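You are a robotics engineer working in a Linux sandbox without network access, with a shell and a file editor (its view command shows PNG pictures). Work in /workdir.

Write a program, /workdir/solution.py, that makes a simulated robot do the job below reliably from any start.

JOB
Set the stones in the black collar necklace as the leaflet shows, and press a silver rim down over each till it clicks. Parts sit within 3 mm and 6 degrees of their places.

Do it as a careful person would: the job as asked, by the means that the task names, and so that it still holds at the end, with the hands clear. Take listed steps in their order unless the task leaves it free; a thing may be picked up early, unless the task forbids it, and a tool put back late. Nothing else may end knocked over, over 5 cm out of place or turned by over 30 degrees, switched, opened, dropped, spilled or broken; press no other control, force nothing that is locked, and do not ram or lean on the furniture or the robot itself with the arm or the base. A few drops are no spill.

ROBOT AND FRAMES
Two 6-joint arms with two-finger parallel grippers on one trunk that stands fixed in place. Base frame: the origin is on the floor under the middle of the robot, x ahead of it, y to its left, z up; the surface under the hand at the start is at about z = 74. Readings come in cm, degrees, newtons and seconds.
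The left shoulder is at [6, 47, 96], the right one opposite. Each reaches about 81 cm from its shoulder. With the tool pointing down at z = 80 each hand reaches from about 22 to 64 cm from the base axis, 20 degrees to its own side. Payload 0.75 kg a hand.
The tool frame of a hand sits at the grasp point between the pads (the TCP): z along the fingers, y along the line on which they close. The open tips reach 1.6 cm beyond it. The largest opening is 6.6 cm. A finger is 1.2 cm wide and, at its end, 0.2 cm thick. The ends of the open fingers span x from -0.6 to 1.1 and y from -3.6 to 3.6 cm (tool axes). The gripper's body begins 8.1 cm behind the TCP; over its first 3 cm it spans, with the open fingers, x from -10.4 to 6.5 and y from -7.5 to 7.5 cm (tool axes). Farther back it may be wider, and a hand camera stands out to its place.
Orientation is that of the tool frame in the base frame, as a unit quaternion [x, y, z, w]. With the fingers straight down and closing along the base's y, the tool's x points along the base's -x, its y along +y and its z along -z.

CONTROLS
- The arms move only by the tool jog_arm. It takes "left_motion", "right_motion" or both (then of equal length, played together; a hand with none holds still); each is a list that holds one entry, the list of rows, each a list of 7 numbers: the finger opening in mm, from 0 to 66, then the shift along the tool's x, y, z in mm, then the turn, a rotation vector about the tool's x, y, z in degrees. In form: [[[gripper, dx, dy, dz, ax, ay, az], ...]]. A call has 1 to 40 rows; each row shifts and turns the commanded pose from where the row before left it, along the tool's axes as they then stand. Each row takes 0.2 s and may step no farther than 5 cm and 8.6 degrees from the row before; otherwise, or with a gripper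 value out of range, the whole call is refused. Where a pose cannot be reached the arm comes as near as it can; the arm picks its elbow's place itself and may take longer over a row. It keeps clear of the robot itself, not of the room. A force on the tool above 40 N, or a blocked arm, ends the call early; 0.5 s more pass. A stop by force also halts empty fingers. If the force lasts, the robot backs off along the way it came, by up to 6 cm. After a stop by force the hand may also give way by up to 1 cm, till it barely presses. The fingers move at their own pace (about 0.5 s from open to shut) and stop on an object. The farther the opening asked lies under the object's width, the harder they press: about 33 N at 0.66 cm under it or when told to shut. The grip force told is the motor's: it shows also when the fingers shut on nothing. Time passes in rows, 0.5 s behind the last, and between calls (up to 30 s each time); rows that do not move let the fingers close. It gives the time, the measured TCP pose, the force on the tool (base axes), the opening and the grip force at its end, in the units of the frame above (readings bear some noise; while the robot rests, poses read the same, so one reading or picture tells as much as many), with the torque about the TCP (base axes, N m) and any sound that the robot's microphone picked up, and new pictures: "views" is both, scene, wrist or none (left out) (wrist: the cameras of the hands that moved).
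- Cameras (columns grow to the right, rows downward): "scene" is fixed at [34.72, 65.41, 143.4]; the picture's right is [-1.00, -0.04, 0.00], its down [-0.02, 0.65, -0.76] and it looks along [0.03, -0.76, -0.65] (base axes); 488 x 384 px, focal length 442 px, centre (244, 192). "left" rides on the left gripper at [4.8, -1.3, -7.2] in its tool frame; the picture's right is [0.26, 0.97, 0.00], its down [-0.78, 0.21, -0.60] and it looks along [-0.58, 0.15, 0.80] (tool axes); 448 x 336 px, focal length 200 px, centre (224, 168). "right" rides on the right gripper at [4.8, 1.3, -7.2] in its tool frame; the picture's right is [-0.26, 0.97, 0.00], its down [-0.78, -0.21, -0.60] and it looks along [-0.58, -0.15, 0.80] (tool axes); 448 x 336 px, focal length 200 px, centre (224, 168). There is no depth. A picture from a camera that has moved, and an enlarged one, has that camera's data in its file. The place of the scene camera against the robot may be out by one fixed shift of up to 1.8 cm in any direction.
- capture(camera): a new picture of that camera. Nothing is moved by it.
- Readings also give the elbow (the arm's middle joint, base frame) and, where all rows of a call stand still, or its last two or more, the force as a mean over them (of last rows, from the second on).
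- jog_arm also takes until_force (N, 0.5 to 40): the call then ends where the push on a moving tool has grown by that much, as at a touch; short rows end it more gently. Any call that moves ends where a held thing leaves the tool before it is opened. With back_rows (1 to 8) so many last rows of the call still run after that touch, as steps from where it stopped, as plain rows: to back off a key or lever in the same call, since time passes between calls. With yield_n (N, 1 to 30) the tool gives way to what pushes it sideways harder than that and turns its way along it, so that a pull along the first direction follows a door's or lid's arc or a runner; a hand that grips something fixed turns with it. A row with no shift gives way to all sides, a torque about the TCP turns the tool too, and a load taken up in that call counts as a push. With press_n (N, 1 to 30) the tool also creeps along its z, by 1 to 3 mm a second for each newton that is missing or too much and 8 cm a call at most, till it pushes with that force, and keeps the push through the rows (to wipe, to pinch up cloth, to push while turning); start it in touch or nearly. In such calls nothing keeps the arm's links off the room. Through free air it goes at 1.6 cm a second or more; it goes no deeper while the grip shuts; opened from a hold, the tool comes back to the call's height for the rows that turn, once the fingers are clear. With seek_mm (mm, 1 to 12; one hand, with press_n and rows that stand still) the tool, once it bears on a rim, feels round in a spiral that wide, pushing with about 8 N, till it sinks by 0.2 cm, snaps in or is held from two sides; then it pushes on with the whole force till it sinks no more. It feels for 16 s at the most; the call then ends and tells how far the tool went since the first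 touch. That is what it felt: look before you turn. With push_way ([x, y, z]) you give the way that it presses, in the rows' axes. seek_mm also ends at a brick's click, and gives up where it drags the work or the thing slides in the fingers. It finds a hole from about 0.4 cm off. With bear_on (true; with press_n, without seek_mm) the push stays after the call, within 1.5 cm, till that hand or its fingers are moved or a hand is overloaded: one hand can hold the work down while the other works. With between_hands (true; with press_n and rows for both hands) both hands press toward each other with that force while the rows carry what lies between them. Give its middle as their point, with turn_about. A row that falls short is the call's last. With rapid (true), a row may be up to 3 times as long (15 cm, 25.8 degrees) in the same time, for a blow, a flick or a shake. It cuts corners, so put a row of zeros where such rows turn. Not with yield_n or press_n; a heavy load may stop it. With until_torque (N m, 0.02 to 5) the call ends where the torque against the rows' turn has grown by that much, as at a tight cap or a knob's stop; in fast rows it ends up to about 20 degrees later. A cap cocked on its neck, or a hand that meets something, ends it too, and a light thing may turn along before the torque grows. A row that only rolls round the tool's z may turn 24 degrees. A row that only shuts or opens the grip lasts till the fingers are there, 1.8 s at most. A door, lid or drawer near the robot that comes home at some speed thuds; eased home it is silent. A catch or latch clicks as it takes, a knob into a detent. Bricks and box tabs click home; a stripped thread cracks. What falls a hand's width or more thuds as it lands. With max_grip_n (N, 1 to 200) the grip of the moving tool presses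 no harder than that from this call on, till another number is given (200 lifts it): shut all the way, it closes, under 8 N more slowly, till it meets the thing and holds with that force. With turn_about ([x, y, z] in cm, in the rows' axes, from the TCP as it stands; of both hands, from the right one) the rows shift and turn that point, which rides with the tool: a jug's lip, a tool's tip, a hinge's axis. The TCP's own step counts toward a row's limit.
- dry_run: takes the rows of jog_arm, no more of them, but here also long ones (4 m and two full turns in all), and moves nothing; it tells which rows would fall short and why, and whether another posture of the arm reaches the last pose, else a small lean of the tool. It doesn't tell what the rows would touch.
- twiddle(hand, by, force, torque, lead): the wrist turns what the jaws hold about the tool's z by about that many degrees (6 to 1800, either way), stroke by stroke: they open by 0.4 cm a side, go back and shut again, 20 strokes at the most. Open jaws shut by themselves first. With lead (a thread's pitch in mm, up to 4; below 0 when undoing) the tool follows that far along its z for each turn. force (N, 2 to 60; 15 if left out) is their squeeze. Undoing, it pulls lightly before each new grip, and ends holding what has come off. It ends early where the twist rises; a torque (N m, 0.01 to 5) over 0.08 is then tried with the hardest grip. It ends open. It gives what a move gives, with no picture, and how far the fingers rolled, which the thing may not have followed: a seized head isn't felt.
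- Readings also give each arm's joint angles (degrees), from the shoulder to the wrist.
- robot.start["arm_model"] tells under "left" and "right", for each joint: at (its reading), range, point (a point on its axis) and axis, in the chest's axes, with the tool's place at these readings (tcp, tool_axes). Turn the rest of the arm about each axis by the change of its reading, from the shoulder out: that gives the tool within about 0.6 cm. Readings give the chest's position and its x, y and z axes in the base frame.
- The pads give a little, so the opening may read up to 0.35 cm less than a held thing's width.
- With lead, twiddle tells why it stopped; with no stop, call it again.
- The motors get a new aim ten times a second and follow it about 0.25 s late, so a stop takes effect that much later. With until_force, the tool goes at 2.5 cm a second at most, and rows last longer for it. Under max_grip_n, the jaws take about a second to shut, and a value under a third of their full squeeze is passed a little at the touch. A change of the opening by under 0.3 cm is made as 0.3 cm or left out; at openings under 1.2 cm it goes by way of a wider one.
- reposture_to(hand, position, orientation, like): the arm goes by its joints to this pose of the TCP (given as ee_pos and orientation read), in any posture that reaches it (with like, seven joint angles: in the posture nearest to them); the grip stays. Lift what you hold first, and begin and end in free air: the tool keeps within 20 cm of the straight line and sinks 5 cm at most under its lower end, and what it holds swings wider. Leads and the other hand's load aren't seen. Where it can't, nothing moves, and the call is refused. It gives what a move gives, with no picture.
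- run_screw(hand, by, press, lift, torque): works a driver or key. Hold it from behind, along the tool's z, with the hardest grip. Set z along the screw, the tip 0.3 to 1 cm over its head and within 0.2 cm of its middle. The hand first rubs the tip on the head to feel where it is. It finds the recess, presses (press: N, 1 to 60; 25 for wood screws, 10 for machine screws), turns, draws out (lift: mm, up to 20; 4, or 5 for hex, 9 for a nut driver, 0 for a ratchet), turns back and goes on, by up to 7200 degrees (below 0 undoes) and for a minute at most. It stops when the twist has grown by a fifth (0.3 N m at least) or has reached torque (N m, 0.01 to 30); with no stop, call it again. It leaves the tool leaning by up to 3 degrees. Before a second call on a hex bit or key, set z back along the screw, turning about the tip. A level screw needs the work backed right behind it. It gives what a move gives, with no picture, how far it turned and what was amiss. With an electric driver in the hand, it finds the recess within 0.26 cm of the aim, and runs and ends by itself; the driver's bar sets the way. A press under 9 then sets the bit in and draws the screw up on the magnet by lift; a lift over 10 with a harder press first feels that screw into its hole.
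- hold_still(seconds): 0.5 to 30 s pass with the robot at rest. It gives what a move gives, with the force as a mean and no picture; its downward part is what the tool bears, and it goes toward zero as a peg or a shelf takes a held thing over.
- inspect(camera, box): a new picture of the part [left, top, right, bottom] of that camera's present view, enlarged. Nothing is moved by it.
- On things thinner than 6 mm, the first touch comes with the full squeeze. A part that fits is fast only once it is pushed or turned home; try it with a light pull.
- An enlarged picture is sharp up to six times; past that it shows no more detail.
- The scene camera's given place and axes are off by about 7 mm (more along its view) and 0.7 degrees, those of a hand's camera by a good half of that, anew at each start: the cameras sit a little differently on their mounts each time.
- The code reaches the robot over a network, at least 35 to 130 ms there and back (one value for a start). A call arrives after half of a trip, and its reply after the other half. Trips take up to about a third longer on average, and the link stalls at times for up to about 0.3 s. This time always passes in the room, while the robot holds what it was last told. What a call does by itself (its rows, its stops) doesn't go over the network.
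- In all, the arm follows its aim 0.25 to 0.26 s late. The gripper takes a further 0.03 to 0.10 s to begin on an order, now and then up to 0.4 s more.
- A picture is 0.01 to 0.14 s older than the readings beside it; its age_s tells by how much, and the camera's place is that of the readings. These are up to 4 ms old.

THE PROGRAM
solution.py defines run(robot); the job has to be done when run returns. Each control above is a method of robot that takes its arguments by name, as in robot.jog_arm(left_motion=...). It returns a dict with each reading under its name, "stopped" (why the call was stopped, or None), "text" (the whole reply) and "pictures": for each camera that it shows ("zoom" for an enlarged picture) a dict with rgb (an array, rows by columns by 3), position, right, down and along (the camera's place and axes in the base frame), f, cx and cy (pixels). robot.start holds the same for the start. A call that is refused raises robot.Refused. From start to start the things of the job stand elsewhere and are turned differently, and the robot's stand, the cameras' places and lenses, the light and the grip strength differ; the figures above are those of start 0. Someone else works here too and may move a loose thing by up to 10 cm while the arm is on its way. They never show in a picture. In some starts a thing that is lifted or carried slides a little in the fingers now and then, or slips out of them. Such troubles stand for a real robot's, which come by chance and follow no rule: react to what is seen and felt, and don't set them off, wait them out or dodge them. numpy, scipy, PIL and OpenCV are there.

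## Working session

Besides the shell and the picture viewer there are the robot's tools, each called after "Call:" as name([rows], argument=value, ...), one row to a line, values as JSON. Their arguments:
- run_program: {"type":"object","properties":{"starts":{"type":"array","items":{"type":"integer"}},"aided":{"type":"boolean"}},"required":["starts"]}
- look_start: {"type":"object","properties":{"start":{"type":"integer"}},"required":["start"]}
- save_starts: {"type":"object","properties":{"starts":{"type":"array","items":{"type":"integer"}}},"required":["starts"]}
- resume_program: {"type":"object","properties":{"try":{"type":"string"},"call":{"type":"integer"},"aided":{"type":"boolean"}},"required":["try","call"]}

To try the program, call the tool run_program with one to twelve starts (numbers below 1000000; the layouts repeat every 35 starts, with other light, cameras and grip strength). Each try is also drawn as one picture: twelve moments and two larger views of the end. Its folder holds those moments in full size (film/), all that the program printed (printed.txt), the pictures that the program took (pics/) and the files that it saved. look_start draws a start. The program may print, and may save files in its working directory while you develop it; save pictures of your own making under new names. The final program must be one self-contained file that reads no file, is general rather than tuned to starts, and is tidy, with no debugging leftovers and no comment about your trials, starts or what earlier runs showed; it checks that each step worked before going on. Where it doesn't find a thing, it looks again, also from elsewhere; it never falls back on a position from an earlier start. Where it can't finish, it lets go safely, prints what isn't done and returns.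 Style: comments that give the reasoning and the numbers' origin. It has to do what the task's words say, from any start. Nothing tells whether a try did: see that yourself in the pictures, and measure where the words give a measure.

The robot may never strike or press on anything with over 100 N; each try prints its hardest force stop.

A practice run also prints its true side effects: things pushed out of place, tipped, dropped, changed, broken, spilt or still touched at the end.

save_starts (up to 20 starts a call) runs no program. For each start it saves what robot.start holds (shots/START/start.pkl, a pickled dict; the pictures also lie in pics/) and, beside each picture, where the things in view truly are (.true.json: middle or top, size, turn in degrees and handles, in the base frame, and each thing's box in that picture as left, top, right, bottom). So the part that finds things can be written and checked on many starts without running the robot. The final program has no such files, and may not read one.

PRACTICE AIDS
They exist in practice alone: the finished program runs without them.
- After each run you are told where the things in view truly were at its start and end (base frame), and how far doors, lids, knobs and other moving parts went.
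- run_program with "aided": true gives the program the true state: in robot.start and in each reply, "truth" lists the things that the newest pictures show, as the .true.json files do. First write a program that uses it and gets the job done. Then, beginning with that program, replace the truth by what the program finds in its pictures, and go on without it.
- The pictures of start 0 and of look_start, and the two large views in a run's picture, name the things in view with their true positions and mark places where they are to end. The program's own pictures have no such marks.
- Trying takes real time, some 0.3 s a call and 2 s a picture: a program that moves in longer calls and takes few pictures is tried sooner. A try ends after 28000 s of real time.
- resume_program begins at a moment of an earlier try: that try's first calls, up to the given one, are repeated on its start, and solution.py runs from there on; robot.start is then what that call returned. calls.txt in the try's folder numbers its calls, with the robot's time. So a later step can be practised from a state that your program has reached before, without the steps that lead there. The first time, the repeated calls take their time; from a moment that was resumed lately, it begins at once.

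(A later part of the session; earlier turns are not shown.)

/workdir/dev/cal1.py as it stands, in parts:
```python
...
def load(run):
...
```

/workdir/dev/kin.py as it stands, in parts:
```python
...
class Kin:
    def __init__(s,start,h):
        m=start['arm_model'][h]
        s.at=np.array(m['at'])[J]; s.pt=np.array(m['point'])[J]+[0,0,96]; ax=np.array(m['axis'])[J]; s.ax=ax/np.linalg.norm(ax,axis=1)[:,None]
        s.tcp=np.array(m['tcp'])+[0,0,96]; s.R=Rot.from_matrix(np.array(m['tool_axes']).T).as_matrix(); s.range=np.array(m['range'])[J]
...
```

View /workdir/dev/m1.png

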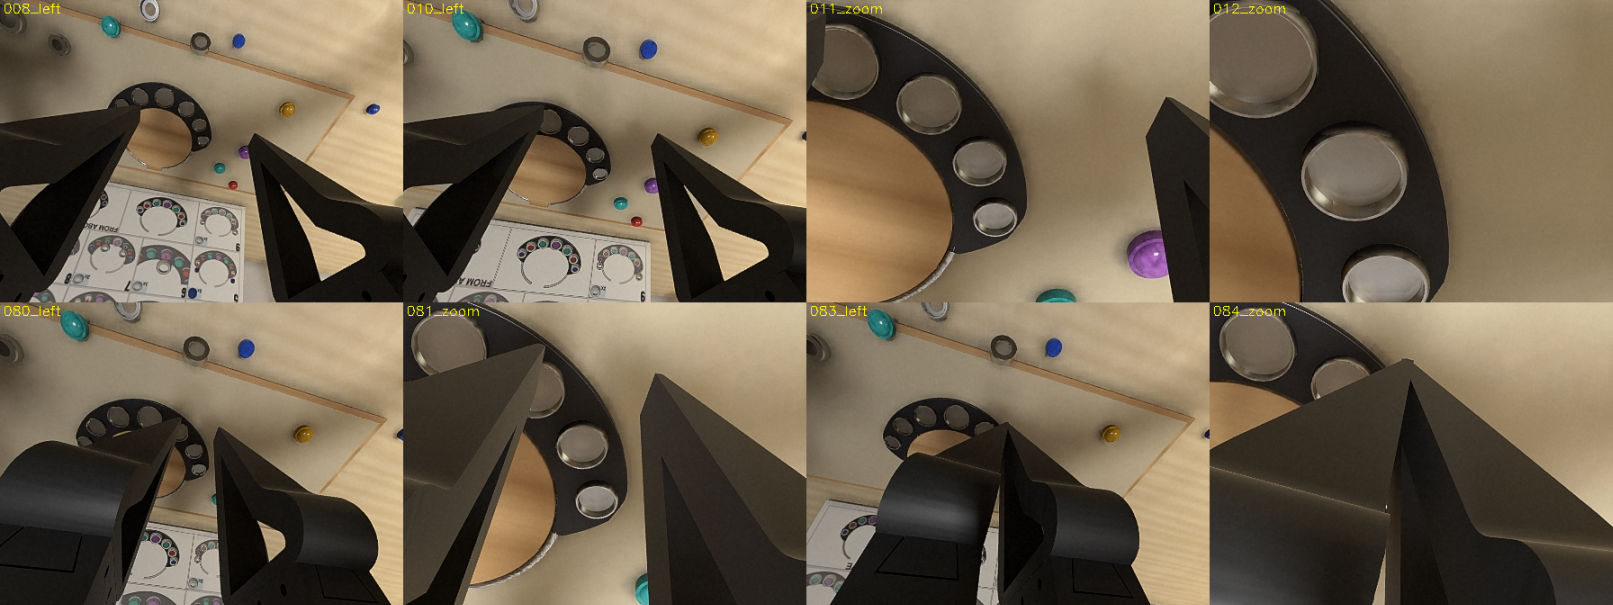

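View /workdir/dev/m.png

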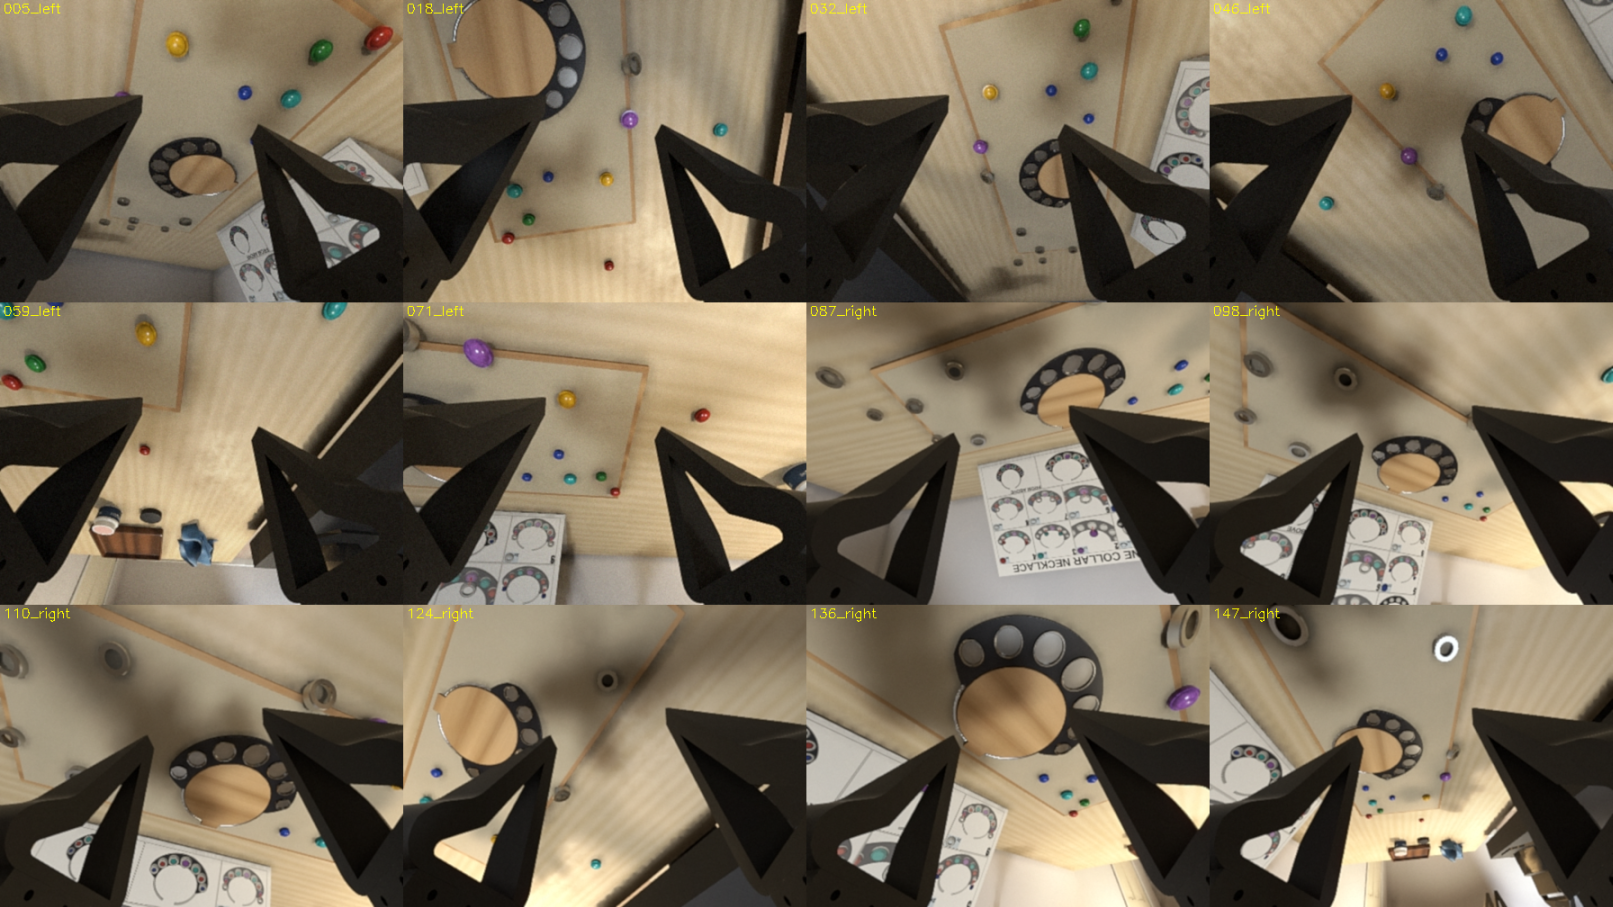

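```bash
cd /workdir; python - <<'E'
import pickle,numpy as np
L=pickle.load(open('runs/008_start25/log.pkl','rb'))
for e in L[3:6]:
    print(e['tag'],{k:v for k,v in e['r'].items() if k not in('pictures','text')})
    for c,p in e['r'].get('pictures',{}).items(): print(c,{k:v for k,v in p.items() if k!='rgb'})
print(L[3]['r']['text'])
E
cat runs/008_start25/pics/005_left.json
```

```text
cal {'stopped': None, 'time': 5.8, 'left_ee_pos': [48.97, 14.09, 88.44], 'left_orientation': [0.614, 0.786, -0.055, 0.058], 'left_wrist_force': [-13.6, 9.7, -0.1], 'left_mean force': [-13.61, 9.38, -0.28], 'left_ft_torque': [0.07, 0.26, -0.03], 'left_width': 6.6, 'left_grasp_force': 0.1, 'left_joint angles': [35.0, 37.4, 0.0, 68.1, 7.2, 68.2, -43.3], 'left_elbow': [24.8, 33.8, 116.19], 'right_ee_pos': [27.94, -41.95, 96.48], 'right_orientation': [0.001, 1.0, -0.003, -0.013], 'right_wrist_force': [8.7, 2.6, 1.9], 'right_mean force': [9.58, 3.13, 1.51], 'right_ft_torque': [-0.09, 0.16, 0.02], 'right_width': 6.6, 'right_grasp_force': 0.0, 'right_joint angles': [13.0, -21.3, 0.0, 130.1, 0.0, 72.8, 13.0], 'right_elbow': [0.8, -48.21, 126.1], "left joints allow a turn about the tool's z of": [130.0, -210.0], 'chest position': [0.0, -0.0, 95.98], 'chest axes': [[1.0, 0.0, 0.0], [0.0, 1.0, 0.0], [0.0, 0.0, 1.0]], 'truth': [{'name': 'large purple stone', 'centre': [41.9, 4.9, 75.8], 'size': [2.6, 2.6, 1.3], 'yaw': 103.0, 'tilt': 0, 'foot_top_z': [75.1, 76.4]}, {'name': 'medium teal stone', 'centre': [60.1, 13.9, 75.7], 'size': [2.2, 2.2, 1.2], 'yaw': -14.0, 'tilt': 0, 'foot_top_z': [75.1, 76.3]}, {'name': 'medium teal stone', 'centre': [26.8, 8.1, 74.6], 'size': [2.2, 2.2, 1.2], 'yaw': 8.0, 'tilt': 0, 'foot_top_z': [74.0, 75.2]}, {'name': 'small red stone', 'centre': [62.8, 22.0, 75.7], 'size':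 [1.9, 1.9, 1.2], 'yaw': 22.0, 'tilt': 0, 'foot_top_z': [75.1, 76.3]}, {'name': 'small red stone', 'centre': [47.0, 31.8, 74.6], 'size': [1.9, 1.9, 1.2], 'yaw': 48.0, 'tilt': 0, 'foot_top_z': [74.0, 75.2]}, {'name': 'tiny blue stone', 'centre': [60.3, 6.7, 75.6], 'size': [1.6, 1.6, 1.1], 'yaw': 153.0, 'tilt': 0, 'foot_top_z': [75.1, 76.2]}, {'name': 'tiny blue stone', 'centre': [54.8, 12.3, 75.6], 'size': [1.6, 1.6, 1.1], 'yaw': 159.0, 'tilt': 0, 'foot_top_z': [75.1, 76.2]}, {'name': 'large silver rim', 'centre': [60.9, -24.6, 75.5], 'size': [3.4, 3.4, 0.9], 'yaw': -55.0, 'tilt': 0, 'foot_top_z': [75.1, 76.0]}, {'name': 'medium silver rim', 'centre': [41.1, -39.2, 74.4], 'size': [3.0, 3.0, 0.9], 'yaw': -54.0, 'tilt': 0, 'foot_top_z': [74.0, 74.9]}, {'name': 'medium silver rim', 'centre': [40.9, -2.5, 75.2], 'size': [3.0, 3.0, 0.9], 'yaw': 22.0, 'tilt': 36, 'foot_top_z': [73.7, 76.7]}, {'name': 'small silver rim', 'centre': [48.5, -30.9, 75.5], 'size': [2.7, 2.7, 0.9], 'yaw': -47.0, 'tilt': 0, 'foot_top_z': [75.1, 76.0]}, {'name': 'small silver rim', 'centre': [44.8, -21.6, 75.5], 'size': [2.7, 2.7, 0.9], 'yaw': 29.0, 'tilt': 0, 'foot_top_z': [75.1, 76.0]}, {'name': 'tiny silver rim', 'centre': [48.7, -39.3, 74.4], 'size': [2.4, 2.4, 0.9], 'yaw': -8.0, 'tilt': 0, 'foot_top_z': [74.0, 74.9]}, {'name': 'tiny silver rim', 'centre': [57.5, -32.3, 75.5], 'size': [2.4, 2.4, 0.9], 'yaw': 152.0, 'tilt': 0, 'foot_top_z': [75.1, 76.0]}, {'name': 'medium yellow stone', 'centre': [46.0, 13.8, 75.7], 'size': [2.2, 2.2, 1.2], 'yaw': -90.0, 'tilt': 0, 'foot_top_z': [75.1, 76.3]}, {'name': 'small green stone', 'centre': [59.0, 19.1, 75.7], 'size': [1.9, 1.9, 1.2], 'yaw': -90.0, 'tilt': 0, 'foot_top_z': [75.1, 76.3]}]}
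pic {'stopped': None, 'taken': '', 'truth': [{'name': 'large purple stone', 'centre': [41.9, 4.9, 75.8], 'size': [2.6, 2.6, 1.3], 'yaw': 103.0, 'tilt': 0, 'foot_top_z': [75.1, 76.4]}, {'name': 'medium teal stone', 'centre': [60.1, 13.9, 75.7], 'size': [2.2, 2.2, 1.2], 'yaw': -14.0, 'tilt': 0, 'foot_top_z': [75.1, 76.3]}, {'name': 'medium teal stone', 'centre': [26.8, 8.1, 74.6], 'size': [2.2, 2.2, 1.2], 'yaw': 8.0, 'tilt': 0, 'foot_top_z': [74.0, 75.2]}, {'name': 'small red stone', 'centre': [62.8, 22.0, 75.7], 'size': [1.9, 1.9, 1.2], 'yaw': 22.0, 'tilt': 0, 'foot_top_z': [75.1, 76.3]}, {'name': 'small red stone', 'centre': [47.0, 31.8, 74.6], 'size': [1.9, 1.9, 1.2], 'yaw': 48.0, 'tilt': 0, 'foot_top_z': [74.0, 75.2]}, {'name': 'tiny blue stone', 'centre': [60.3, 6.7, 75.6], 'size': [1.6, 1.6, 1.1], 'yaw': 153.0, 'tilt': 0, 'foot_top_z': [75.1, 76.2]}, {'name': 'tiny blue stone', 'centre': [54.8, 12.3, 75.6], 'size': [1.6, 1.6, 1.1], 'yaw': 159.0, 'tilt': 0, 'foot_top_z': [75.1, 76.2]}, {'name': 'large silver rim', 'centre': [60.9, -24.6, 75.5], 'size': [3.4, 3.4, 0.9], 'yaw': -55.0, 'tilt': 0, 'foot_top_z': [75.1, 76.0]}, {'name': 'medium silver rim', 'centre': [41.1, -39.2, 74.4], 'size': [3.0, 3.0, 0.9], 'yaw': -54.0, 'tilt': 0, 'foot_top_z': [74.0, 74.9]}, {'name': 'medium silver rim', 'centre': [40.9, -2.5, 75.2], 'size': [3.0, 3.0, 0.9], 'yaw': 22.0, 'tilt': 36, 'foot_top_z': [73.7, 76.7]}, {'name': 'small silver rim', 'centre': [48.5, -30.9, 75.5], 'size': [2.7, 2.7, 0.9], 'yaw': -47.0, 'tilt': 0, 'foot_top_z': [75.1, 76.0]}, {'name': 'small silver rim', 'centre': [44.8, -21.6, 75.5], 'size': [2.7, 2.7, 0.9], 'yaw': 29.0, 'tilt': 0, 'foot_top_z': [75.1, 76.0]}, {'name': 'tiny silver rim', 'centre': [48.7, -39.3, 74.4], 'size': [2.4, 2.4, 0.9], 'yaw': -8.0, 'tilt':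 0, 'foot_top_z': [74.0, 74.9]}, {'name': 'tiny silver rim', 'centre': [57.5, -32.3, 75.5], 'size': [2.4, 2.4, 0.9], 'yaw': 152.0, 'tilt': 0, 'foot_top_z': [75.1, 76.0]}, {'name': 'medium yellow stone', 'centre': [46.0, 13.8, 75.7], 'size': [2.2, 2.2, 1.2], 'yaw': -90.0, 'tilt': 0, 'foot_top_z': [75.1, 76.3]}, {'name': 'small green stone', 'centre': [59.0, 19.1, 75.7], 'size': [1.9, 1.9, 1.2], 'yaw': -90.0, 'tilt': 0, 'foot_top_z': [75.1, 76.3]}]}
left {'position': array([46.5 , 19.45, 94.81]), 'right': array([ 0.8767,  0.4776, -0.0561]), 'down': array([ 0.3717, -0.5987,  0.7095]), 'along': array([ 0.3053, -0.643 , -0.7025]), 'f': 200.5, 'cx': 224.0, 'cy': 168.0, 'age_s': 0.018}
cal {'stopped': None, 'time': 10.7, 'left_ee_pos': [48.62, 14.13, 87.95], 'left_orientation': [-0.461, 0.841, -0.13, -0.252], 'left_wrist_force': [2.7, -2.5, 2.9], 'left_mean force': [-6.65, 3.04, 1.45], 'left_ft_torque': [0.19, 0.2, -0.21], 'left_width': 6.6, 'left_grasp_force': 0.1, 'left_joint angles': [26.1, 44.9, 0.0, 61.3, 33.1, 80.6, 76.1], 'left_elbow': [28.81, 35.81, 113.09], 'right_ee_pos': [27.89, -41.96, 96.47], 'right_orientation': [0.001, 1.0, -0.003, -0.013], 'right_wrist_force': [7.5, 1.8, 0.7], 'right_mean force': [7.33, 2.4, 0.09], 'right_ft_torque': [-0.1, 0.18, -0.02], 'right_width': 6.6, 'right_grasp_force': 0.0, 'right_joint angles': [13.0, -21.4, 0.0, 130.2, 0.0, 72.7, 13.0], 'right_elbow': [0.69, -48.2, 126.12], "left joints allow a turn about the tool's z of": [250.0, -90.0], 'chest position': [0.0, -0.0, 95.98], 'chest axes': [[1.0, 0.0, 0.0], [0.0, 1.0, 0.0], [0.0, 0.0, 1.0]], 'truth': [{'name': 'large purple stone', 'centre': [41.9, 4.9, 75.8], 'size': [2.6, 2.6, 1.3], 'yaw': 103.0, 'tilt': 0, 'foot_top_z': [75.1, 76.4]}, {'name': 'medium teal stone', 'centre': [60.1,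 13.9, 75.7], 'size': [2.2, 2.2, 1.2], 'yaw': -14.0, 'tilt': 0, 'foot_top_z': [75.1, 76.3]}, {'name': 'medium teal stone', 'centre': [26.8, 8.1, 74.6], 'size': [2.2, 2.2, 1.2], 'yaw': 8.0, 'tilt': 0, 'foot_top_z': [74.0, 75.2]}, {'name': 'small red stone', 'centre': [62.8, 22.0, 75.7], 'size': [1.9, 1.9, 1.2], 'yaw': 22.0, 'tilt': 0, 'foot_top_z': [75.1, 76.3]}, {'name': 'small red stone', 'centre': [47.0, 31.8, 74.6], 'size': [1.9, 1.9, 1.2], 'yaw': 48.0, 'tilt': 0, 'foot_top_z': [74.0, 75.2]}, {'name': 'tiny blue stone', 'centre': [60.3, 6.7, 75.6], 'size': [1.6, 1.6, 1.1], 'yaw': 153.0, 'tilt': 0, 'foot_top_z': [75.1, 76.2]}, {'name': 'tiny blue stone', 'centre': [54.8, 12.3, 75.6], 'size': [1.6, 1.6, 1.1], 'yaw': 159.0, 'tilt': 0, 'foot_top_z': [75.1, 76.2]}, {'name': 'large silver rim', 'centre': [60.9, -24.6, 75.5], 'size': [3.4, 3.4, 0.9], 'yaw': -55.0, 'tilt': 0, 'foot_top_z': [75.1, 76.0]}, {'name': 'medium silver rim', 'centre': [41.1, -39.2, 74.4], 'size': [3.0, 3.0, 0.9], 'yaw': -54.0, 'tilt': 0, 'foot_top_z': [74.0, 74.9]}, {'name': 'medium silver rim', 'centre': [40.9, -2.5, 75.2], 'size': [3.0, 3.0, 0.9], 'yaw': 22.0, 'tilt': 36, 'foot_top_z': [73.7, 76.7]}, {'name': 'small silver rim', 'centre': [48.5, -30.9, 75.5], 'size': [2.7, 2.7, 0.9], 'yaw': -47.0, 'tilt': 0, 'foot_top_z': [75.1, 76.0]}, {'name': 'small silver rim', 'centre': [44.8, -21.6, 75.5], 'size': [2.7, 2.7, 0.9], 'yaw': 29.0, 'tilt': 0, 'foot_top_z': [75.1, 76.0]}, {'name': 'tiny silver rim', 'centre': [48.7, -39.3, 74.4], 'size': [2.4, 2.4, 0.9], 'yaw': -8.0, 'tilt': 0, 'foot_top_z': [74.0, 74.9]}, {'name': 'tiny silver rim', 'centre': [57.5, -32.3, 75.5], 'size': [2.4, 2.4, 0.9], 'yaw': 152.0, 'tilt': 0, 'foot_top_z': [75.1, 76.0]}, {'name': 'medium yellow stone', 'centre': [46.0, 13.8, 75.7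], 'size': [2.2, 2.2, 1.2], 'yaw': -90.0, 'tilt': 0, 'foot_top_z': [75.1, 76.3]}, {'name': 'small green stone', 'centre': [59.0, 19.1, 75.7], 'size': [1.9, 1.9, 1.2], 'yaw': -90.0, 'tilt': 0, 'foot_top_z': [75.1, 76.3]}]}
time: 5.8
left_ee_pos: [48.97, 14.09, 88.44]
left_orientation: [0.614, 0.786, -0.055, 0.058]
left_wrist_force: [-13.6, 9.7, -0.1]
left_mean force: [-13.61, 9.38, -0.28]
left_ft_torque: [0.07, 0.26, -0.03]
left_width: 6.6
left_grasp_force: 0.1
left_joint angles: [35.0, 37.4, 0.0, 68.1, 7.2, 68.2, -43.3]
left_elbow: [24.8, 33.8, 116.19]
right_ee_pos: [27.94, -41.95, 96.48]
right_orientation: [0.001, 1.0, -0.003, -0.013]
right_wrist_force: [8.7, 2.6, 1.9]
right_mean force: [9.58, 3.13, 1.51]
right_ft_torque: [-0.09, 0.16, 0.02]
right_width: 6.6
right_grasp_force: 0.0
right_joint angles: [13.0, -21.3, 0.0, 130.1, 0.0, 72.8, 13.0]
right_elbow: [0.8, -48.21, 126.1]
left joints allow a turn about the tool's z of: [130.0, -210.0]
chest position: [0.0, -0.0, 95.98]
chest axes: [[1.0, 0.0, 0.0], [0.0, 1.0, 0.0], [0.0, 0.0, 1.0]]
{"position": [46.5, 19.45, 94.81], "right": [0.8767, 0.4776, -0.0561], "down": [0.3717, -0.5987, 0.7095], "along": [0.3053, -0.643, -0.7025], "f": 200.5, "cx": 224.0, "cy": 168.0, "age_s": 0.018}
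```

View /workdir/dev/scenes1.png

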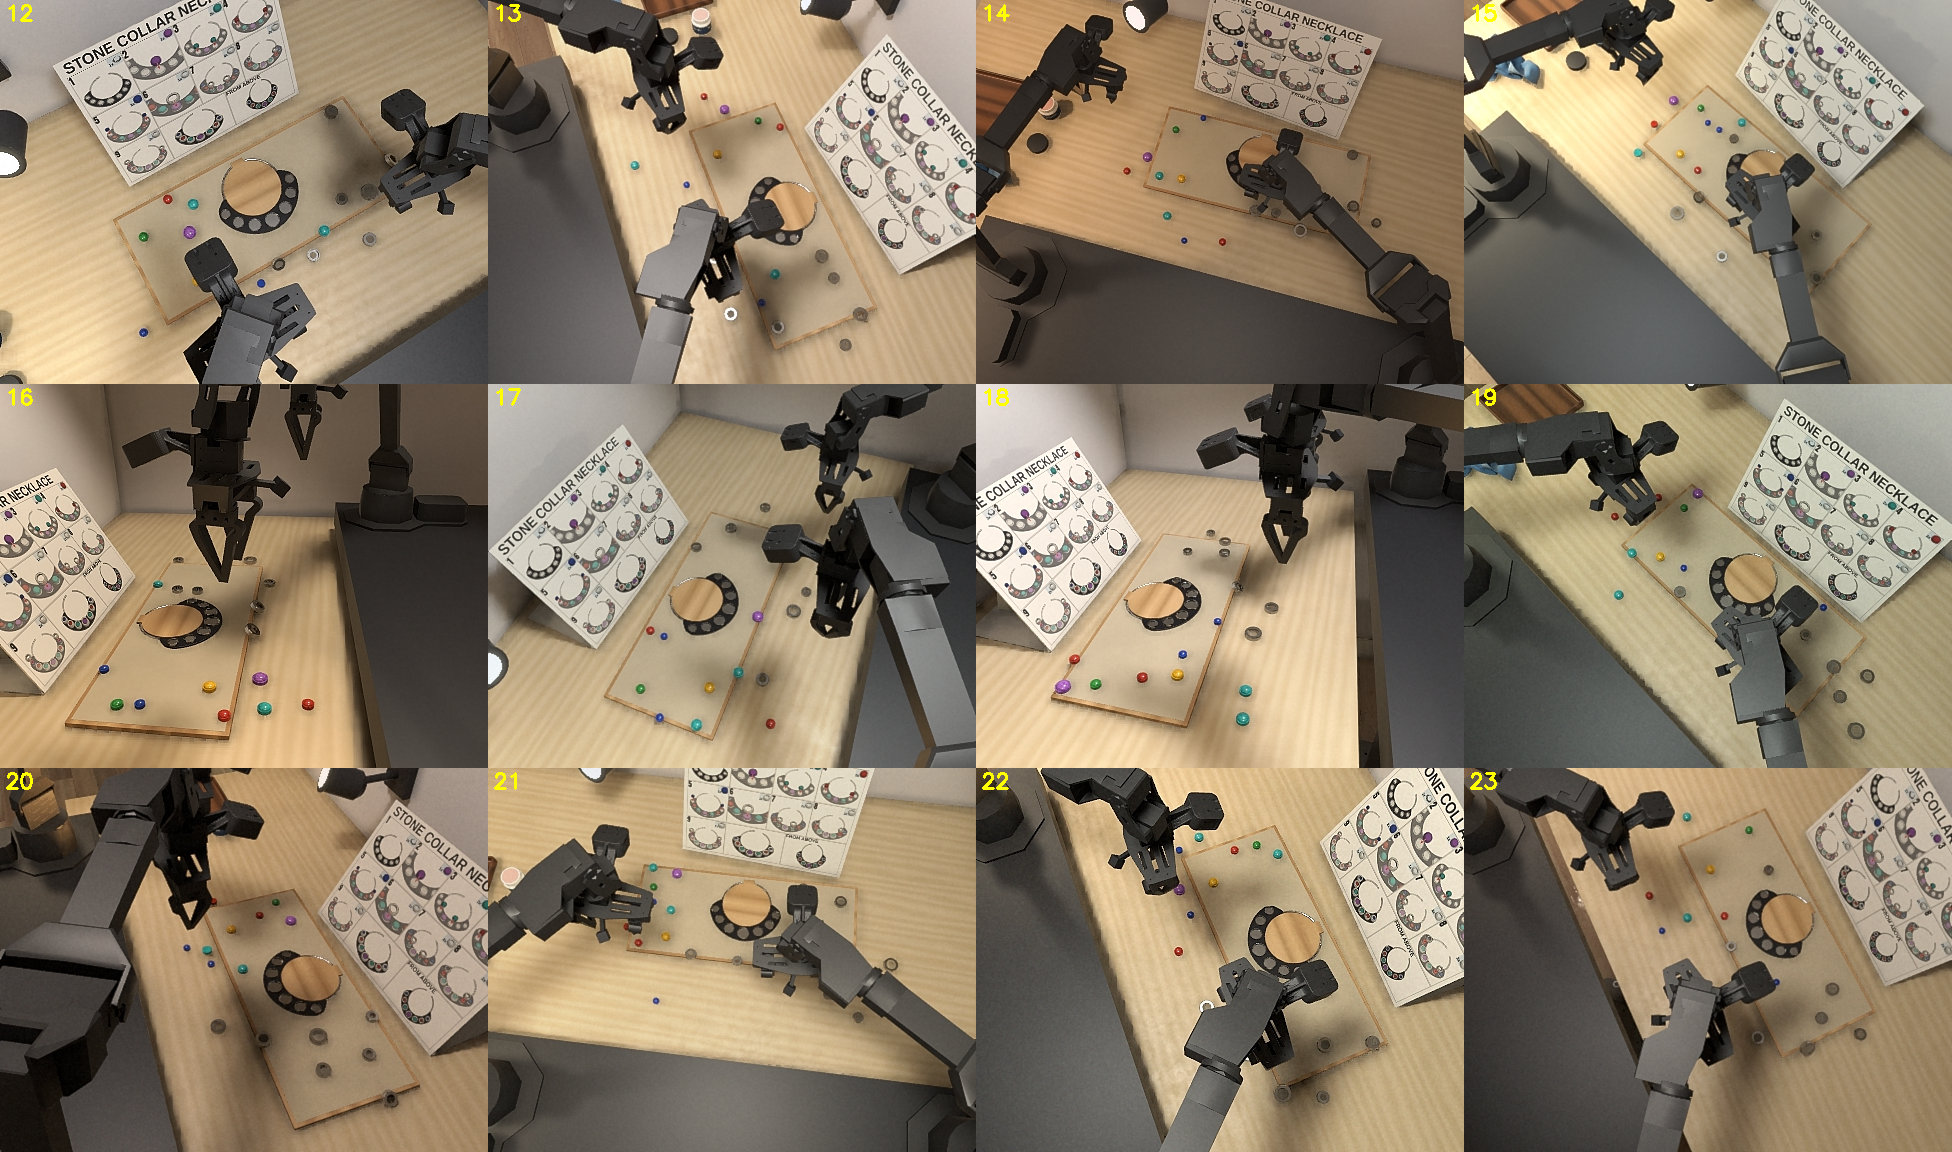

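```bash
mkdir -p /workdir/dev/src; cd /workdir/dev
cat > src/10_kin.py <<'E'
# ---------------------------------------------------------------- kinematics
# Link lengths, the bend of the upper arm and the ranges follow from robot.start["arm_model"].
# The arm has six joints; the third of the seven readings is always zero.
UPPER_ARM, UPPER_BEND, FOREARM, HAND = 30.585, 11.227, 30.0, 19.974
Q_MIN = np.array([-175., -104, 2, -175, -105, -175])
Q_MAX = np.array([175., 70, 178, 175, 126, 175])
REAL_JOINTS = [0, 1, 3, 4, 5, 6]
MIRROR = {"left": -1, "right": 1}
SHOULDER = {"left": np.array([6., 47, 96]), "right": np.array([6., -47, 96])}
UP = np.array([0., 0, 1])


def turn(axis, degrees):
    """Rotation matrices about base axis 0, 1 or 2; takes arrays of angles too."""
    a = np.radians(degrees)
    i, j = (axis + 1) % 3, (axis + 2) % 3
    m = np.zeros(np.shape(a) + (3, 3))
    m[..., axis, axis] = 1
    m[..., i, i] = m[..., j, j] = np.cos(a)
    m[..., j, i] = np.sin(a)
    m[..., i, j] = -np.sin(a)
    return m


def rotation(vector):
    """Rotation matrix of a rotation vector in degrees."""
    return cv2.Rodrigues(np.radians(np.asarray(vector, float)))[0]


def rotation_vector(matrix):
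    return Rotation.from_matrix(matrix).as_rotvec(degrees=True)


def unit(v):
    v = np.asarray(v, float)
    return v / (np.linalg.norm(v, axis=-1, keepdims=True) + 1e-12)


def angle_between(a, b):
    return np.degrees(np.arccos(np.clip(np.sum(unit(a) * unit(b), -1), -1, 1)))


def links(side, q):
    """Elbow, wrist centre, TCP and tool axes for joint angles q (one set or many)."""
    q, m = np.asarray(q, float), MIRROR[side]
    waist = turn(2, m * q[..., 0])
    forearm = waist @ turn(1, q[..., 1] + q[..., 2])
    axes = forearm @ turn(2, m * q[..., 3]) @ turn(1, q[..., 4]) @ turn(2, m * q[..., 5])
    elbow = SHOULDER[side] + UPPER_ARM * (waist @ turn(1, q[..., 1] + UPPER_BEND))[..., 2]
    wrist = elbow + FOREARM * forearm[..., 2]
    return elbow, wrist, wrist + HAND * axes[..., 2], axes


def forward(side, q):
    return links(side, q)[2:]


def inverse(side, position, axes):
    """Joint angles with the elbow up and the wrist bent down; NaN where out of reach."""
    m = MIRROR[side]
    w = position - HAND * axes[..., 2] - SHOULDER[side]
    cosine = (np.sum(w * w, -1) - UPPER_ARM ** 2 - FOREARM ** 2) / (2 * UPPER_ARM * FOREARM)
    bend = np.arccos(np.where(abs(cosine) <= 1, cosine, np.nan))
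    heading = np.degrees(np.arctan2(w[..., 1], w[..., 0]))
    shoulder = np.degrees(np.arctan2(np.hypot(w[..., 0], w[..., 1]), w[..., 2])
                          - np.arctan2(FOREARM * np.sin(bend), UPPER_ARM + FOREARM * cosine)) - UPPER_BEND
    elbow = np.degrees(bend) + UPPER_BEND
    r = np.swapaxes(turn(2, heading) @ turn(1, shoulder + elbow), -1, -2) @ axes
    wrist = np.degrees([m * np.arctan2(r[..., 1, 2], r[..., 0, 2]), np.arccos(np.clip(r[..., 2, 2], -1, 1)),
                        m * np.arctan2(r[..., 2, 1], -r[..., 2, 0])])
    return np.stack([m * heading, shoulder, elbow, *wrist], -1)


def jacobian(side, q):
    """Shift (cm) and turn (degrees) of the tool per degree of each joint."""
    position, axes = forward(side, q + np.vstack([np.zeros(6), 1e-3 * np.eye(6)]))
    return np.vstack([(position[1:] - position[0]).T, rotation_vector(axes[1:] @ axes[0].T).T]) / 1e-3


def tool_axes(heading, lean):
    """Fingers down, closing level and leaning toward the heading; a positive lean raises the camera."""
    return turn(2, heading) @ turn(1, 180 - np.asarray(lean, float)) @ turn(2, 180)

E
cat > src/00_head.py <<'E'
import cv2
import numpy as np
from scipy.optimize import least_squares
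from scipy.spatial.transform import Rotation

E
cat > x6.py <<'E'
import pickle
np.set_printoptions(suppress=True,precision=2,linewidth=220)
OUT=open('out.txt','w',buffering=1); LOG=[]
BAND=np.array([.16,1.27,.43,.11,.23,.23])
def sag(side,q):
    e,w,p,R=links(side,q); h=turn(2,MIRROR[side]*q[0])[:,0]; S=SHOULDER[side]
    g=9.81/100*(.8*.7*(e-S)@h+.9*((e+w)/2-S)@h+.8*(w+R@np.array([-2,0,10.])-S)@h)
    return np.array([0,.18*g,.35,0,0,0])
class Arm:
    def __init__(s,robot,side):
        s.r=robot; s.side=side; s.grip=66; s.read(robot.start); s.bias=np.zeros((2,6))
    def read(s,r):
        h=s.side; s.reply=r; q=np.array(r[h+'_joint angles'])[REAL_JOINTS]; p,R=forward(h,q)
        e=np.r_[np.array(r[h+'_ee_pos'])-p,rotation_vector(Rotation.from_quat(r[h+'_orientation']).as_matrix()@R.T)]
        W=np.array([1/.004]*3+[1/.033]*3); A=np.vstack([jacobian(h,q)*W[:,None],np.eye(6)/.03])
        s.q=q+np.linalg.lstsq(A,np.r_[e*W,np.zeros(6)],rcond=None)[0]
    def sync(s,q):
        p,R=forward(s.side,q)
        s.read(s.r.reposture_to(hand=s.side,position=p.tolist(),orientation=Rotation.from_matrix(R).as_quat().tolist(),like=np.insert(q,2,0).tolist())); s.cmd=np.array(q)
    def send(s,cmds,**k):
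        rows=[]
        for c in cmds:
            n=1
            while True:
                P,R=forward(s.side,s.cmd+np.linspace(0,1,n+1)[:,None]*(c-s.cmd))
                d=np.einsum('nji,nj->ni',R[:-1],P[1:]-P[:-1])*10; a=rotation_vector(np.swapaxes(R[:-1],1,2)@R[1:])
                if np.linalg.norm(d,axis=1).max()<49 and np.linalg.norm(a,axis=1).max()<8.5: break
                n+=1
            rows+=np.c_[np.full(n,s.grip),d,a].tolist(); s.cmd=c
        while rows:
            r=s.r.jog_arm(**{s.side+'_motion':[rows[:40]]},**k); rows=rows[40:]
        s.read(r)
        if r['stopped'] or any('reach' in k for k in r): print('ODD',r['stopped'],[k for k in r if 'reach' in k],file=OUT)
        return r
    def go(s,q,hold=2,n=None,tag='',tol=.012):
        q0=s.q; d=q-q0; sg=np.sign(d)*(abs(d)>tol)
        if n is None:
            P,R=forward(s.side,q0+np.linspace(0,1,11)[:,None]*d); n=int(np.ceil(max(1e-3,np.linalg.norm(np.diff(P,axis=0),axis=1).sum()/3,np.linalg.norm(rotation_vector(np.swapaxes(R[:-1],1,2)@R[1:]),axis=1).sum()/7.5)))
        b=np.where(sg>0,s.bias[0],np.where(sg<0,s.bias[1],s.bias.mean(0)))
        c=[q0+d*t-sag(s.side,q0+d*t)+BAND*sg+b for t in np.arange(1,n+1)/n]
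        r=s.send(c+[c[-1]]*hold+[q-sag(s.side,q)+s.bias.mean(0)])
        e=q-s.q
        LOG.append(dict(tag=tag,side=s.side,q0=q0,qd=q,edge=c[-1],sg=sg,q=s.q,n=n,hold=hold,t=r['time'],F=r[s.side+'_wrist_force']))
        s.bias[0]+=.8*e*(sg>0); s.bias[1]+=.8*e*(sg<0)
        print(f"{tag:6s} n{n:2d} h{hold} d {d} e {e} mm {(forward(s.side,s.q)[0]-forward(s.side,q)[0])*10}",file=OUT)
    def to(s,p,R,it=1,**k):
        q=inverse(s.side,np.array(p,float),R); assert np.isfinite(q).all()
        for i in range(it): s.go(q,**k)
    def pic(s,box=None,tag=''):
        r=s.r.capture(camera=s.side) if box is None else s.r.inspect(camera=s.side,box=[int(b) for b in box])
        LOG.append(dict(tag='pic',what=tag,side=s.side,pic=list(r['pictures'].values())[0],q=s.q,grip=s.grip,reply={k:v for k,v in s.reply.items() if k not in('text','truth')}))
def run(robot):
    A={h:Arm(robot,h) for h in MIRROR}; rng=np.random.default_rng(0)
    LOG.append(dict(tag='start',r=robot.start))
    B=[t for t in robot.start['truth'] if 'yellow' in t['name']][0]['centre']; C=np.array([B[0]+7.5+3.5,B[1]-18.8,75.5])
    for h,a in A.items(): a.sync(inverse(h,np.array([28,-42.*MIRROR[h],97]),turn(1,180)))
    for h,a in A.items():
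        m=MIRROR[h]
        a.to([38,-38*m,84],tool_axes(20*m,30),tag='far')
        for g in (66,45,30,20,10,0):
            a.grip=g; a.send([a.cmd]*4)
            if g>40: a.pic([112,80,336,248],'finger')
            if g==66: a.pic(None,'finger')
            if 10<g<40: a.pic([168,96,280,180],'finger')
            if g<=10: a.pic([187,104,262,160],'finger')
        a.grip=66; a.to([36,-14*m,90],tool_axes(45*m,30),tag='far')
        for k in range(9):
            while True:
                ang=rng.uniform(-80,80); p=C+8*np.array([-np.cos(np.radians(ang)),np.sin(np.radians(ang)),0])*rng.uniform(.6,1.1); p[2]=rng.uniform(79.5,84)
                R=tool_axes(45*m+rng.uniform(-60,60),rng.uniform(-5,32)); q=inverse(h,p,R)
                if np.isfinite(q).all() and q[2]>35 and q[4]>20 and abs(q[5])<160 and q[1]<66: break
            a.to(p+[0,0,3],R,tag='up'); a.to(p,R,it=4,tag='fine',hold=1+k%3); a.pic([112,40,336,208],'collar')
            a.to(p+[0,0,3],R,tag='up')
        a.to([36,-14*m,90],tool_axes(45*m,30),tag='far'); a.to([28,-42*m,97],turn(1,180),tag='far')
    pickle.dump(LOG,open('log.pkl','wb'))
E
cat src/00_head.py src/10_kin.py x6.py > ../solution.py; python -c "
import json
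for s in (12,25,3,16):
    print(s,[ (t['name'],t['centre']) for t in json.load(open(f'/workdir/shots/{s}/pics/000_scene.true.json'))['things'] if 'yellow' in t['name'] or 'collar' in t['name']])
import pickle
print(pickle.load(open('/workdir/runs/008_start12/log.pkl','rb'))[0]['r']['truth'][-3:])
"
```

```text
12 [('black collar necklace', [55.2, 0.0, 75.5]), ('medium yellow stone', [46.0, 18.8, 75.7])]
25 [('medium yellow stone', [46.0, 13.8, 75.7]), ('black collar necklace', [55.2, -5.0, 75.5])]
3 [('medium yellow stone', [41.0, 23.8, 75.7]), ('black collar necklace', [50.2, 5.0, 75.5])]
16 [('medium yellow stone', [41.0, 13.8, 75.7])]
[{'name': 'tiny silver rim', 'centre': [39.0, -3.6, 74.4], 'size': [2.4, 2.4, 0.9], 'yaw': -133.0, 'tilt': 180, 'foot_top_z': [74.0, 74.9]}, {'name': 'black collar necklace', 'centre': [55.2, 0.0, 75.5], 'size': [17.8, 16.2, 0.9], 'yaw': -90.0, 'tilt': 0, 'foot_top_z': [75.0, 75.9]}, {'name': 'medium yellow stone', 'centre': [46.0, 18.8, 75.7], 'size': [2.2, 2.2, 1.2], 'yaw': -90.0, 'tilt': 0, 'foot_top_z': [75.1, 76.3]}]
```

Call:
run_program(starts=[12,25,3,16], aided=true)

```text
start 12: the program ran to its end; ended at 314 s after 169 calls; force stops 0; side effects: none; picture: runs/010_start12/film.png
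truly, at the start (base frame, cm): large purple stone middle [55.2, 15.7, 75.8], turned 96.0 degrees; medium teal stone middle [42.0, -7.9, 75.7], turned 142.0 degrees; medium teal stone middle [60.0, 12.3, 75.7], turned 25.0 degrees; small red stone middle [63.5, 16.3, 75.7], turned 10.0 degrees; small red stone middle [28.4, 13.6, 74.6], turned 108.0 degrees; tiny blue stone middle [39.3, 8.3, 74.5], turned -61.0 degrees; tiny blue stone middle [42.6, 32.6, 74.5], turned -79.0 degrees; large silver rim middle [44.2, -20.3, 75.5], turned 27.0 degrees; medium silver rim middle [47.7, -28.5, 75.3], turned -8.0 degrees; medium silver rim middle [63.3, -23.3, 75.5], turned -70.0 degrees; small silver rim middle [36.0, -15.2, 74.4], turned 0.0 degrees; small silver rim middle [40.9, 3.5, 75.2], turned -128.0 degrees; tiny silver rim middle [45.8, -14.6, 75.5], turned -157.0 degrees; tiny silver rim middle [39.0, -3.6, 74.4], turned -133.0 degrees; black collar necklace middle [55.2, 0.0, 75.5], turned -90.0 degrees; medium yellow stone middle [46.0, 18.8, 75.7], turned -90.0 degrees
truly, at the end (base frame, cm): large purple stone middle [55.2, 15.7, 75.8], turned 96.0 degrees; medium teal stone middle [42.0, -7.9, 75.7], turned 142.0 degrees; medium teal stone middle [60.0, 12.3, 75.7], turned 25.0 degrees; small red stone middle [63.5, 16.3, 75.7], turned 10.0 degrees; small red stone middle [28.4, 13.6, 74.6], turned 108.0 degrees; tiny blue stone middle [39.3, 8.3, 74.5], turned -61.0 degrees; tiny blue stone middle [42.6, 32.6, 74.5], turned -79.0 degrees; large silver rim middle [44.2, -20.3, 75.5], turned 27.0 degrees; medium silver rim middle [47.7, -28.5, 75.3], turned -8.0 degrees; medium silver rim middle [63.3, -23.3, 75.5], turned -70.0 degrees; small silver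 rim middle [36.0, -15.2, 74.4], turned 0.0 degrees; small silver rim middle [40.9, 3.5, 75.2], turned -128.0 degrees; tiny silver rim middle [45.8, -14.6, 75.5], turned -157.0 degrees; tiny silver rim middle [39.0, -3.6, 74.4], turned -133.0 degrees; medium yellow stone middle [46.0, 18.8, 75.7], turned -90.0 degrees; small green stone middle [59.0, 24.1, 75.7], turned -90.0 degrees

start 25: the program ran to its end; ended at 326 s after 173 calls; force stops 0; side effects: none; picture: runs/010_start25/film.png
truly, at the start (base frame, cm): large purple stone middle [41.9, 4.9, 75.8], turned 103.0 degrees; medium teal stone middle [60.1, 13.9, 75.7], turned -14.0 degrees; medium teal stone middle [26.8, 8.1, 74.6], turned 8.0 degrees; small red stone middle [62.8, 22.0, 75.7], turned 22.0 degrees; small red stone middle [47.0, 31.8, 74.6], turned 48.0 degrees; tiny blue stone middle [60.3, 6.7, 75.6], turned 153.0 degrees; tiny blue stone middle [54.8, 12.3, 75.6], turned 159.0 degrees; large silver rim middle [60.9, -24.6, 75.5], turned -55.0 degrees; medium silver rim middle [41.1, -39.2, 74.4], turned -54.0 degrees; medium silver rim middle [40.9, -2.5, 75.2], turned 22.0 degrees; small silver rim middle [48.5, -30.9, 75.5], turned -47.0 degrees; small silver rim middle [44.8, -21.6, 75.5], turned 29.0 degrees; tiny silver rim middle [48.7, -39.3, 74.4], turned -8.0 degrees; tiny silver rim middle [57.5, -32.3, 75.5], turned 152.0 degrees; medium yellow stone middle [46.0, 13.8, 75.7], turned -90.0 degrees; black collar necklace middle [55.2, -5.0, 75.5], turned -90.0 degrees
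truly, at the end (base frame, cm): large purple stone middle [41.9, 4.9, 75.8], turned 103.0 degrees; medium teal stone middle [60.1, 13.9, 75.7], turned -14.0 degrees; medium teal stone middle [26.8, 8.1, 74.6], turned 8.0 degrees; small red stone middle [62.8, 22.0, 75.7], turned 22.0 degrees; small red stone middle [47.0, 31.8, 74.6], turned 48.0 degrees; tiny blue stone middle [60.3, 6.7, 75.6], turned 153.0 degrees; tiny blue stone middle [54.8, 12.3, 75.6], turned 159.0 degrees; large silver rim middle [60.9, -24.6, 75.5], turned -55.0 degrees; medium silver rim middle [41.1, -39.2, 74.4], turned -54.0 degrees; medium silver rim middle [40.9, -2.5, 75.2], turned 22.0 degrees; small silver rim middle [48.5, -30.9, 75.5], turned -47.0 degrees; small silver rim middle [44.8, -21.6, 75.5], turned 29.0 degrees; tiny silver rim middle [48.7, -39.3, 74.4], turned -8.0 degrees; tiny silver rim middle [57.5, -32.3, 75.5], turned 152.0 degrees; medium yellow stone middle [46.0, 13.8, 75.7], turned -90.0 degrees; small green stone middle [59.0, 19.1, 75.7], turned -90.0 degrees

start 3: the program ran to its end; ended at 339 s after 173 calls; force stops 0; side effects: none; picture: runs/010_start3/film.png
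truly, at the start (base frame, cm): large purple stone middle [48.9, 35.4, 74.7], turned 73.0 degrees; medium teal stone middle [48.0, 27.2, 75.7], turned -150.0 degrees; medium teal stone middle [45.2, -8.7, 75.7], turned -51.0 degrees; small red stone middle [28.5, 16.3, 74.6], turned 59.0 degrees; small red stone middle [59.3, 31.4, 75.7], turned 151.0 degrees; tiny blue stone middle [30.7, -5.3, 74.5], turned -86.0 degrees; tiny blue stone middle [35.7, 2.2, 74.9], turned -16.0 degrees; large silver rim middle [30.5, 9.5, 74.4], turned -89.0 degrees; medium silver rim middle [53.4, -18.0, 75.5], turned 29.0 degrees; medium silver rim middle [40.8, -13.1, 75.5], turned -94.0 degrees; small silver rim middle [40.9, -23.9, 75.1], turned 145.0 degrees; small silver rim middle [34.3, 21.6, 74.4], turned -40.0 degrees; tiny silver rim middle [32.9, -12.4, 74.4], turned 7.0 degrees; tiny silver rim middle [35.9, -20.3, 75.1], turned 48.0 degrees; medium yellow stone middle [41.0, 23.8, 75.7], turned -90.0 degrees; black collar necklace middle [50.2, 5.0, 75.5], turned -90.0 degrees
truly, at the end (base frame, cm): large purple stone middle [48.9, 35.4, 74.7], turned 73.0 degrees; medium teal stone middle [48.0, 27.2, 75.7], turned -150.0 degrees; medium teal stone middle [45.2, -8.7, 75.7], turned -51.0 degrees; small red stone middle [28.5, 16.3, 74.6], turned 59.0 degrees; small red stone middle [59.3, 31.4, 75.7], turned 151.0 degrees; tiny blue stone middle [30.7, -5.3, 74.5], turned -86.0 degrees; tiny blue stone middle [35.7, 2.2, 74.9], turned -16.0 degrees; large silver rim middle [30.5, 9.5, 74.4], turned -89.0 degrees; medium silver rim middle [53.4, -18.0, 75.5], turned 29.0 degrees; medium silver rim middle [40.8, -13.1, 75.5], turned -94.0 degrees; small silver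 rim middle [40.9, -23.9, 75.1], turned 145.0 degrees; small silver rim middle [34.3, 21.6, 74.4], turned -40.0 degrees; tiny silver rim middle [32.9, -12.4, 74.4], turned 7.0 degrees; tiny silver rim middle [35.9, -20.3, 75.1], turned 48.0 degrees; medium yellow stone middle [41.0, 23.8, 75.7], turned -90.0 degrees; small green stone middle [54.0, 29.1, 75.7], turned -90.0 degrees

start 16: the program ran to its end; ended at 331 s after 173 calls; force stops 0; side effects: none; picture: runs/010_start16/film.png
truly, at the start (base frame, cm): large purple stone middle [33.4, 9.7, 74.7], turned 162.0 degrees; medium teal stone middle [32.1, 16.5, 74.6], turned 8.0 degrees; medium teal stone middle [59.4, -19.8, 75.7], turned 101.0 degrees; small red stone middle [37.7, 19.7, 75.7], turned 149.0 degrees; small red stone middle [25.7, 14.9, 74.6], turned -109.0 degrees; tiny blue stone middle [59.3, 11.2, 75.6], turned -94.0 degrees; tiny blue stone middle [50.6, 18.7, 75.6], turned -90.0 degrees; large silver rim middle [40.1, -37.3, 74.4], turned -89.0 degrees; medium silver rim middle [35.9, -12.6, 75.2], turned 78.0 degrees; medium silver rim middle [36.0, -3.3, 75.3], turned -22.0 degrees; small silver rim middle [34.3, -24.8, 74.4], turned -75.0 degrees; small silver rim middle [58.8, -35.7, 74.4], turned 76.0 degrees; tiny silver rim middle [49.7, -17.6, 75.5], turned -164.0 degrees; tiny silver rim middle [54.3, -17.8, 75.5], turned 34.0 degrees; medium yellow stone middle [41.0, 13.8, 75.7], turned -90.0 degrees; small green stone middle [54.0, 19.1, 75.7], turned -90.0 degrees
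truly, at the end (base frame, cm): medium teal stone middle [32.1, 16.5, 74.6], turned 8.0 degrees; small red stone middle [37.7, 19.7, 75.7], turned 149.0 degrees; tiny blue stone middle [59.3, 11.2, 75.6], turned -94.0 degrees; tiny blue stone middle [50.6, 18.7, 75.6], turned -90.0 degrees; large silver rim middle [40.1, -37.3, 74.4], turned -89.0 degrees; medium silver rim middle [35.9, -12.6, 75.2], turned 78.0 degrees; medium silver rim middle [36.0, -3.3, 75.3], turned -22.0 degrees; small silver rim middle [34.3, -24.8, 74.4], turned -75.0 degrees; small silver rim middle [58.8, -35.7, 74.4], turned 76.0 degrees; tiny silver rim middle [49.7, -17.6, 75.5], turned -164.0 degrees; medium yellow stone middle [41.0, 13.8, 75.7], turned -90.0 degrees; small green stone middle [54.0, 19.1, 75.7], turned -90.0 degrees
```

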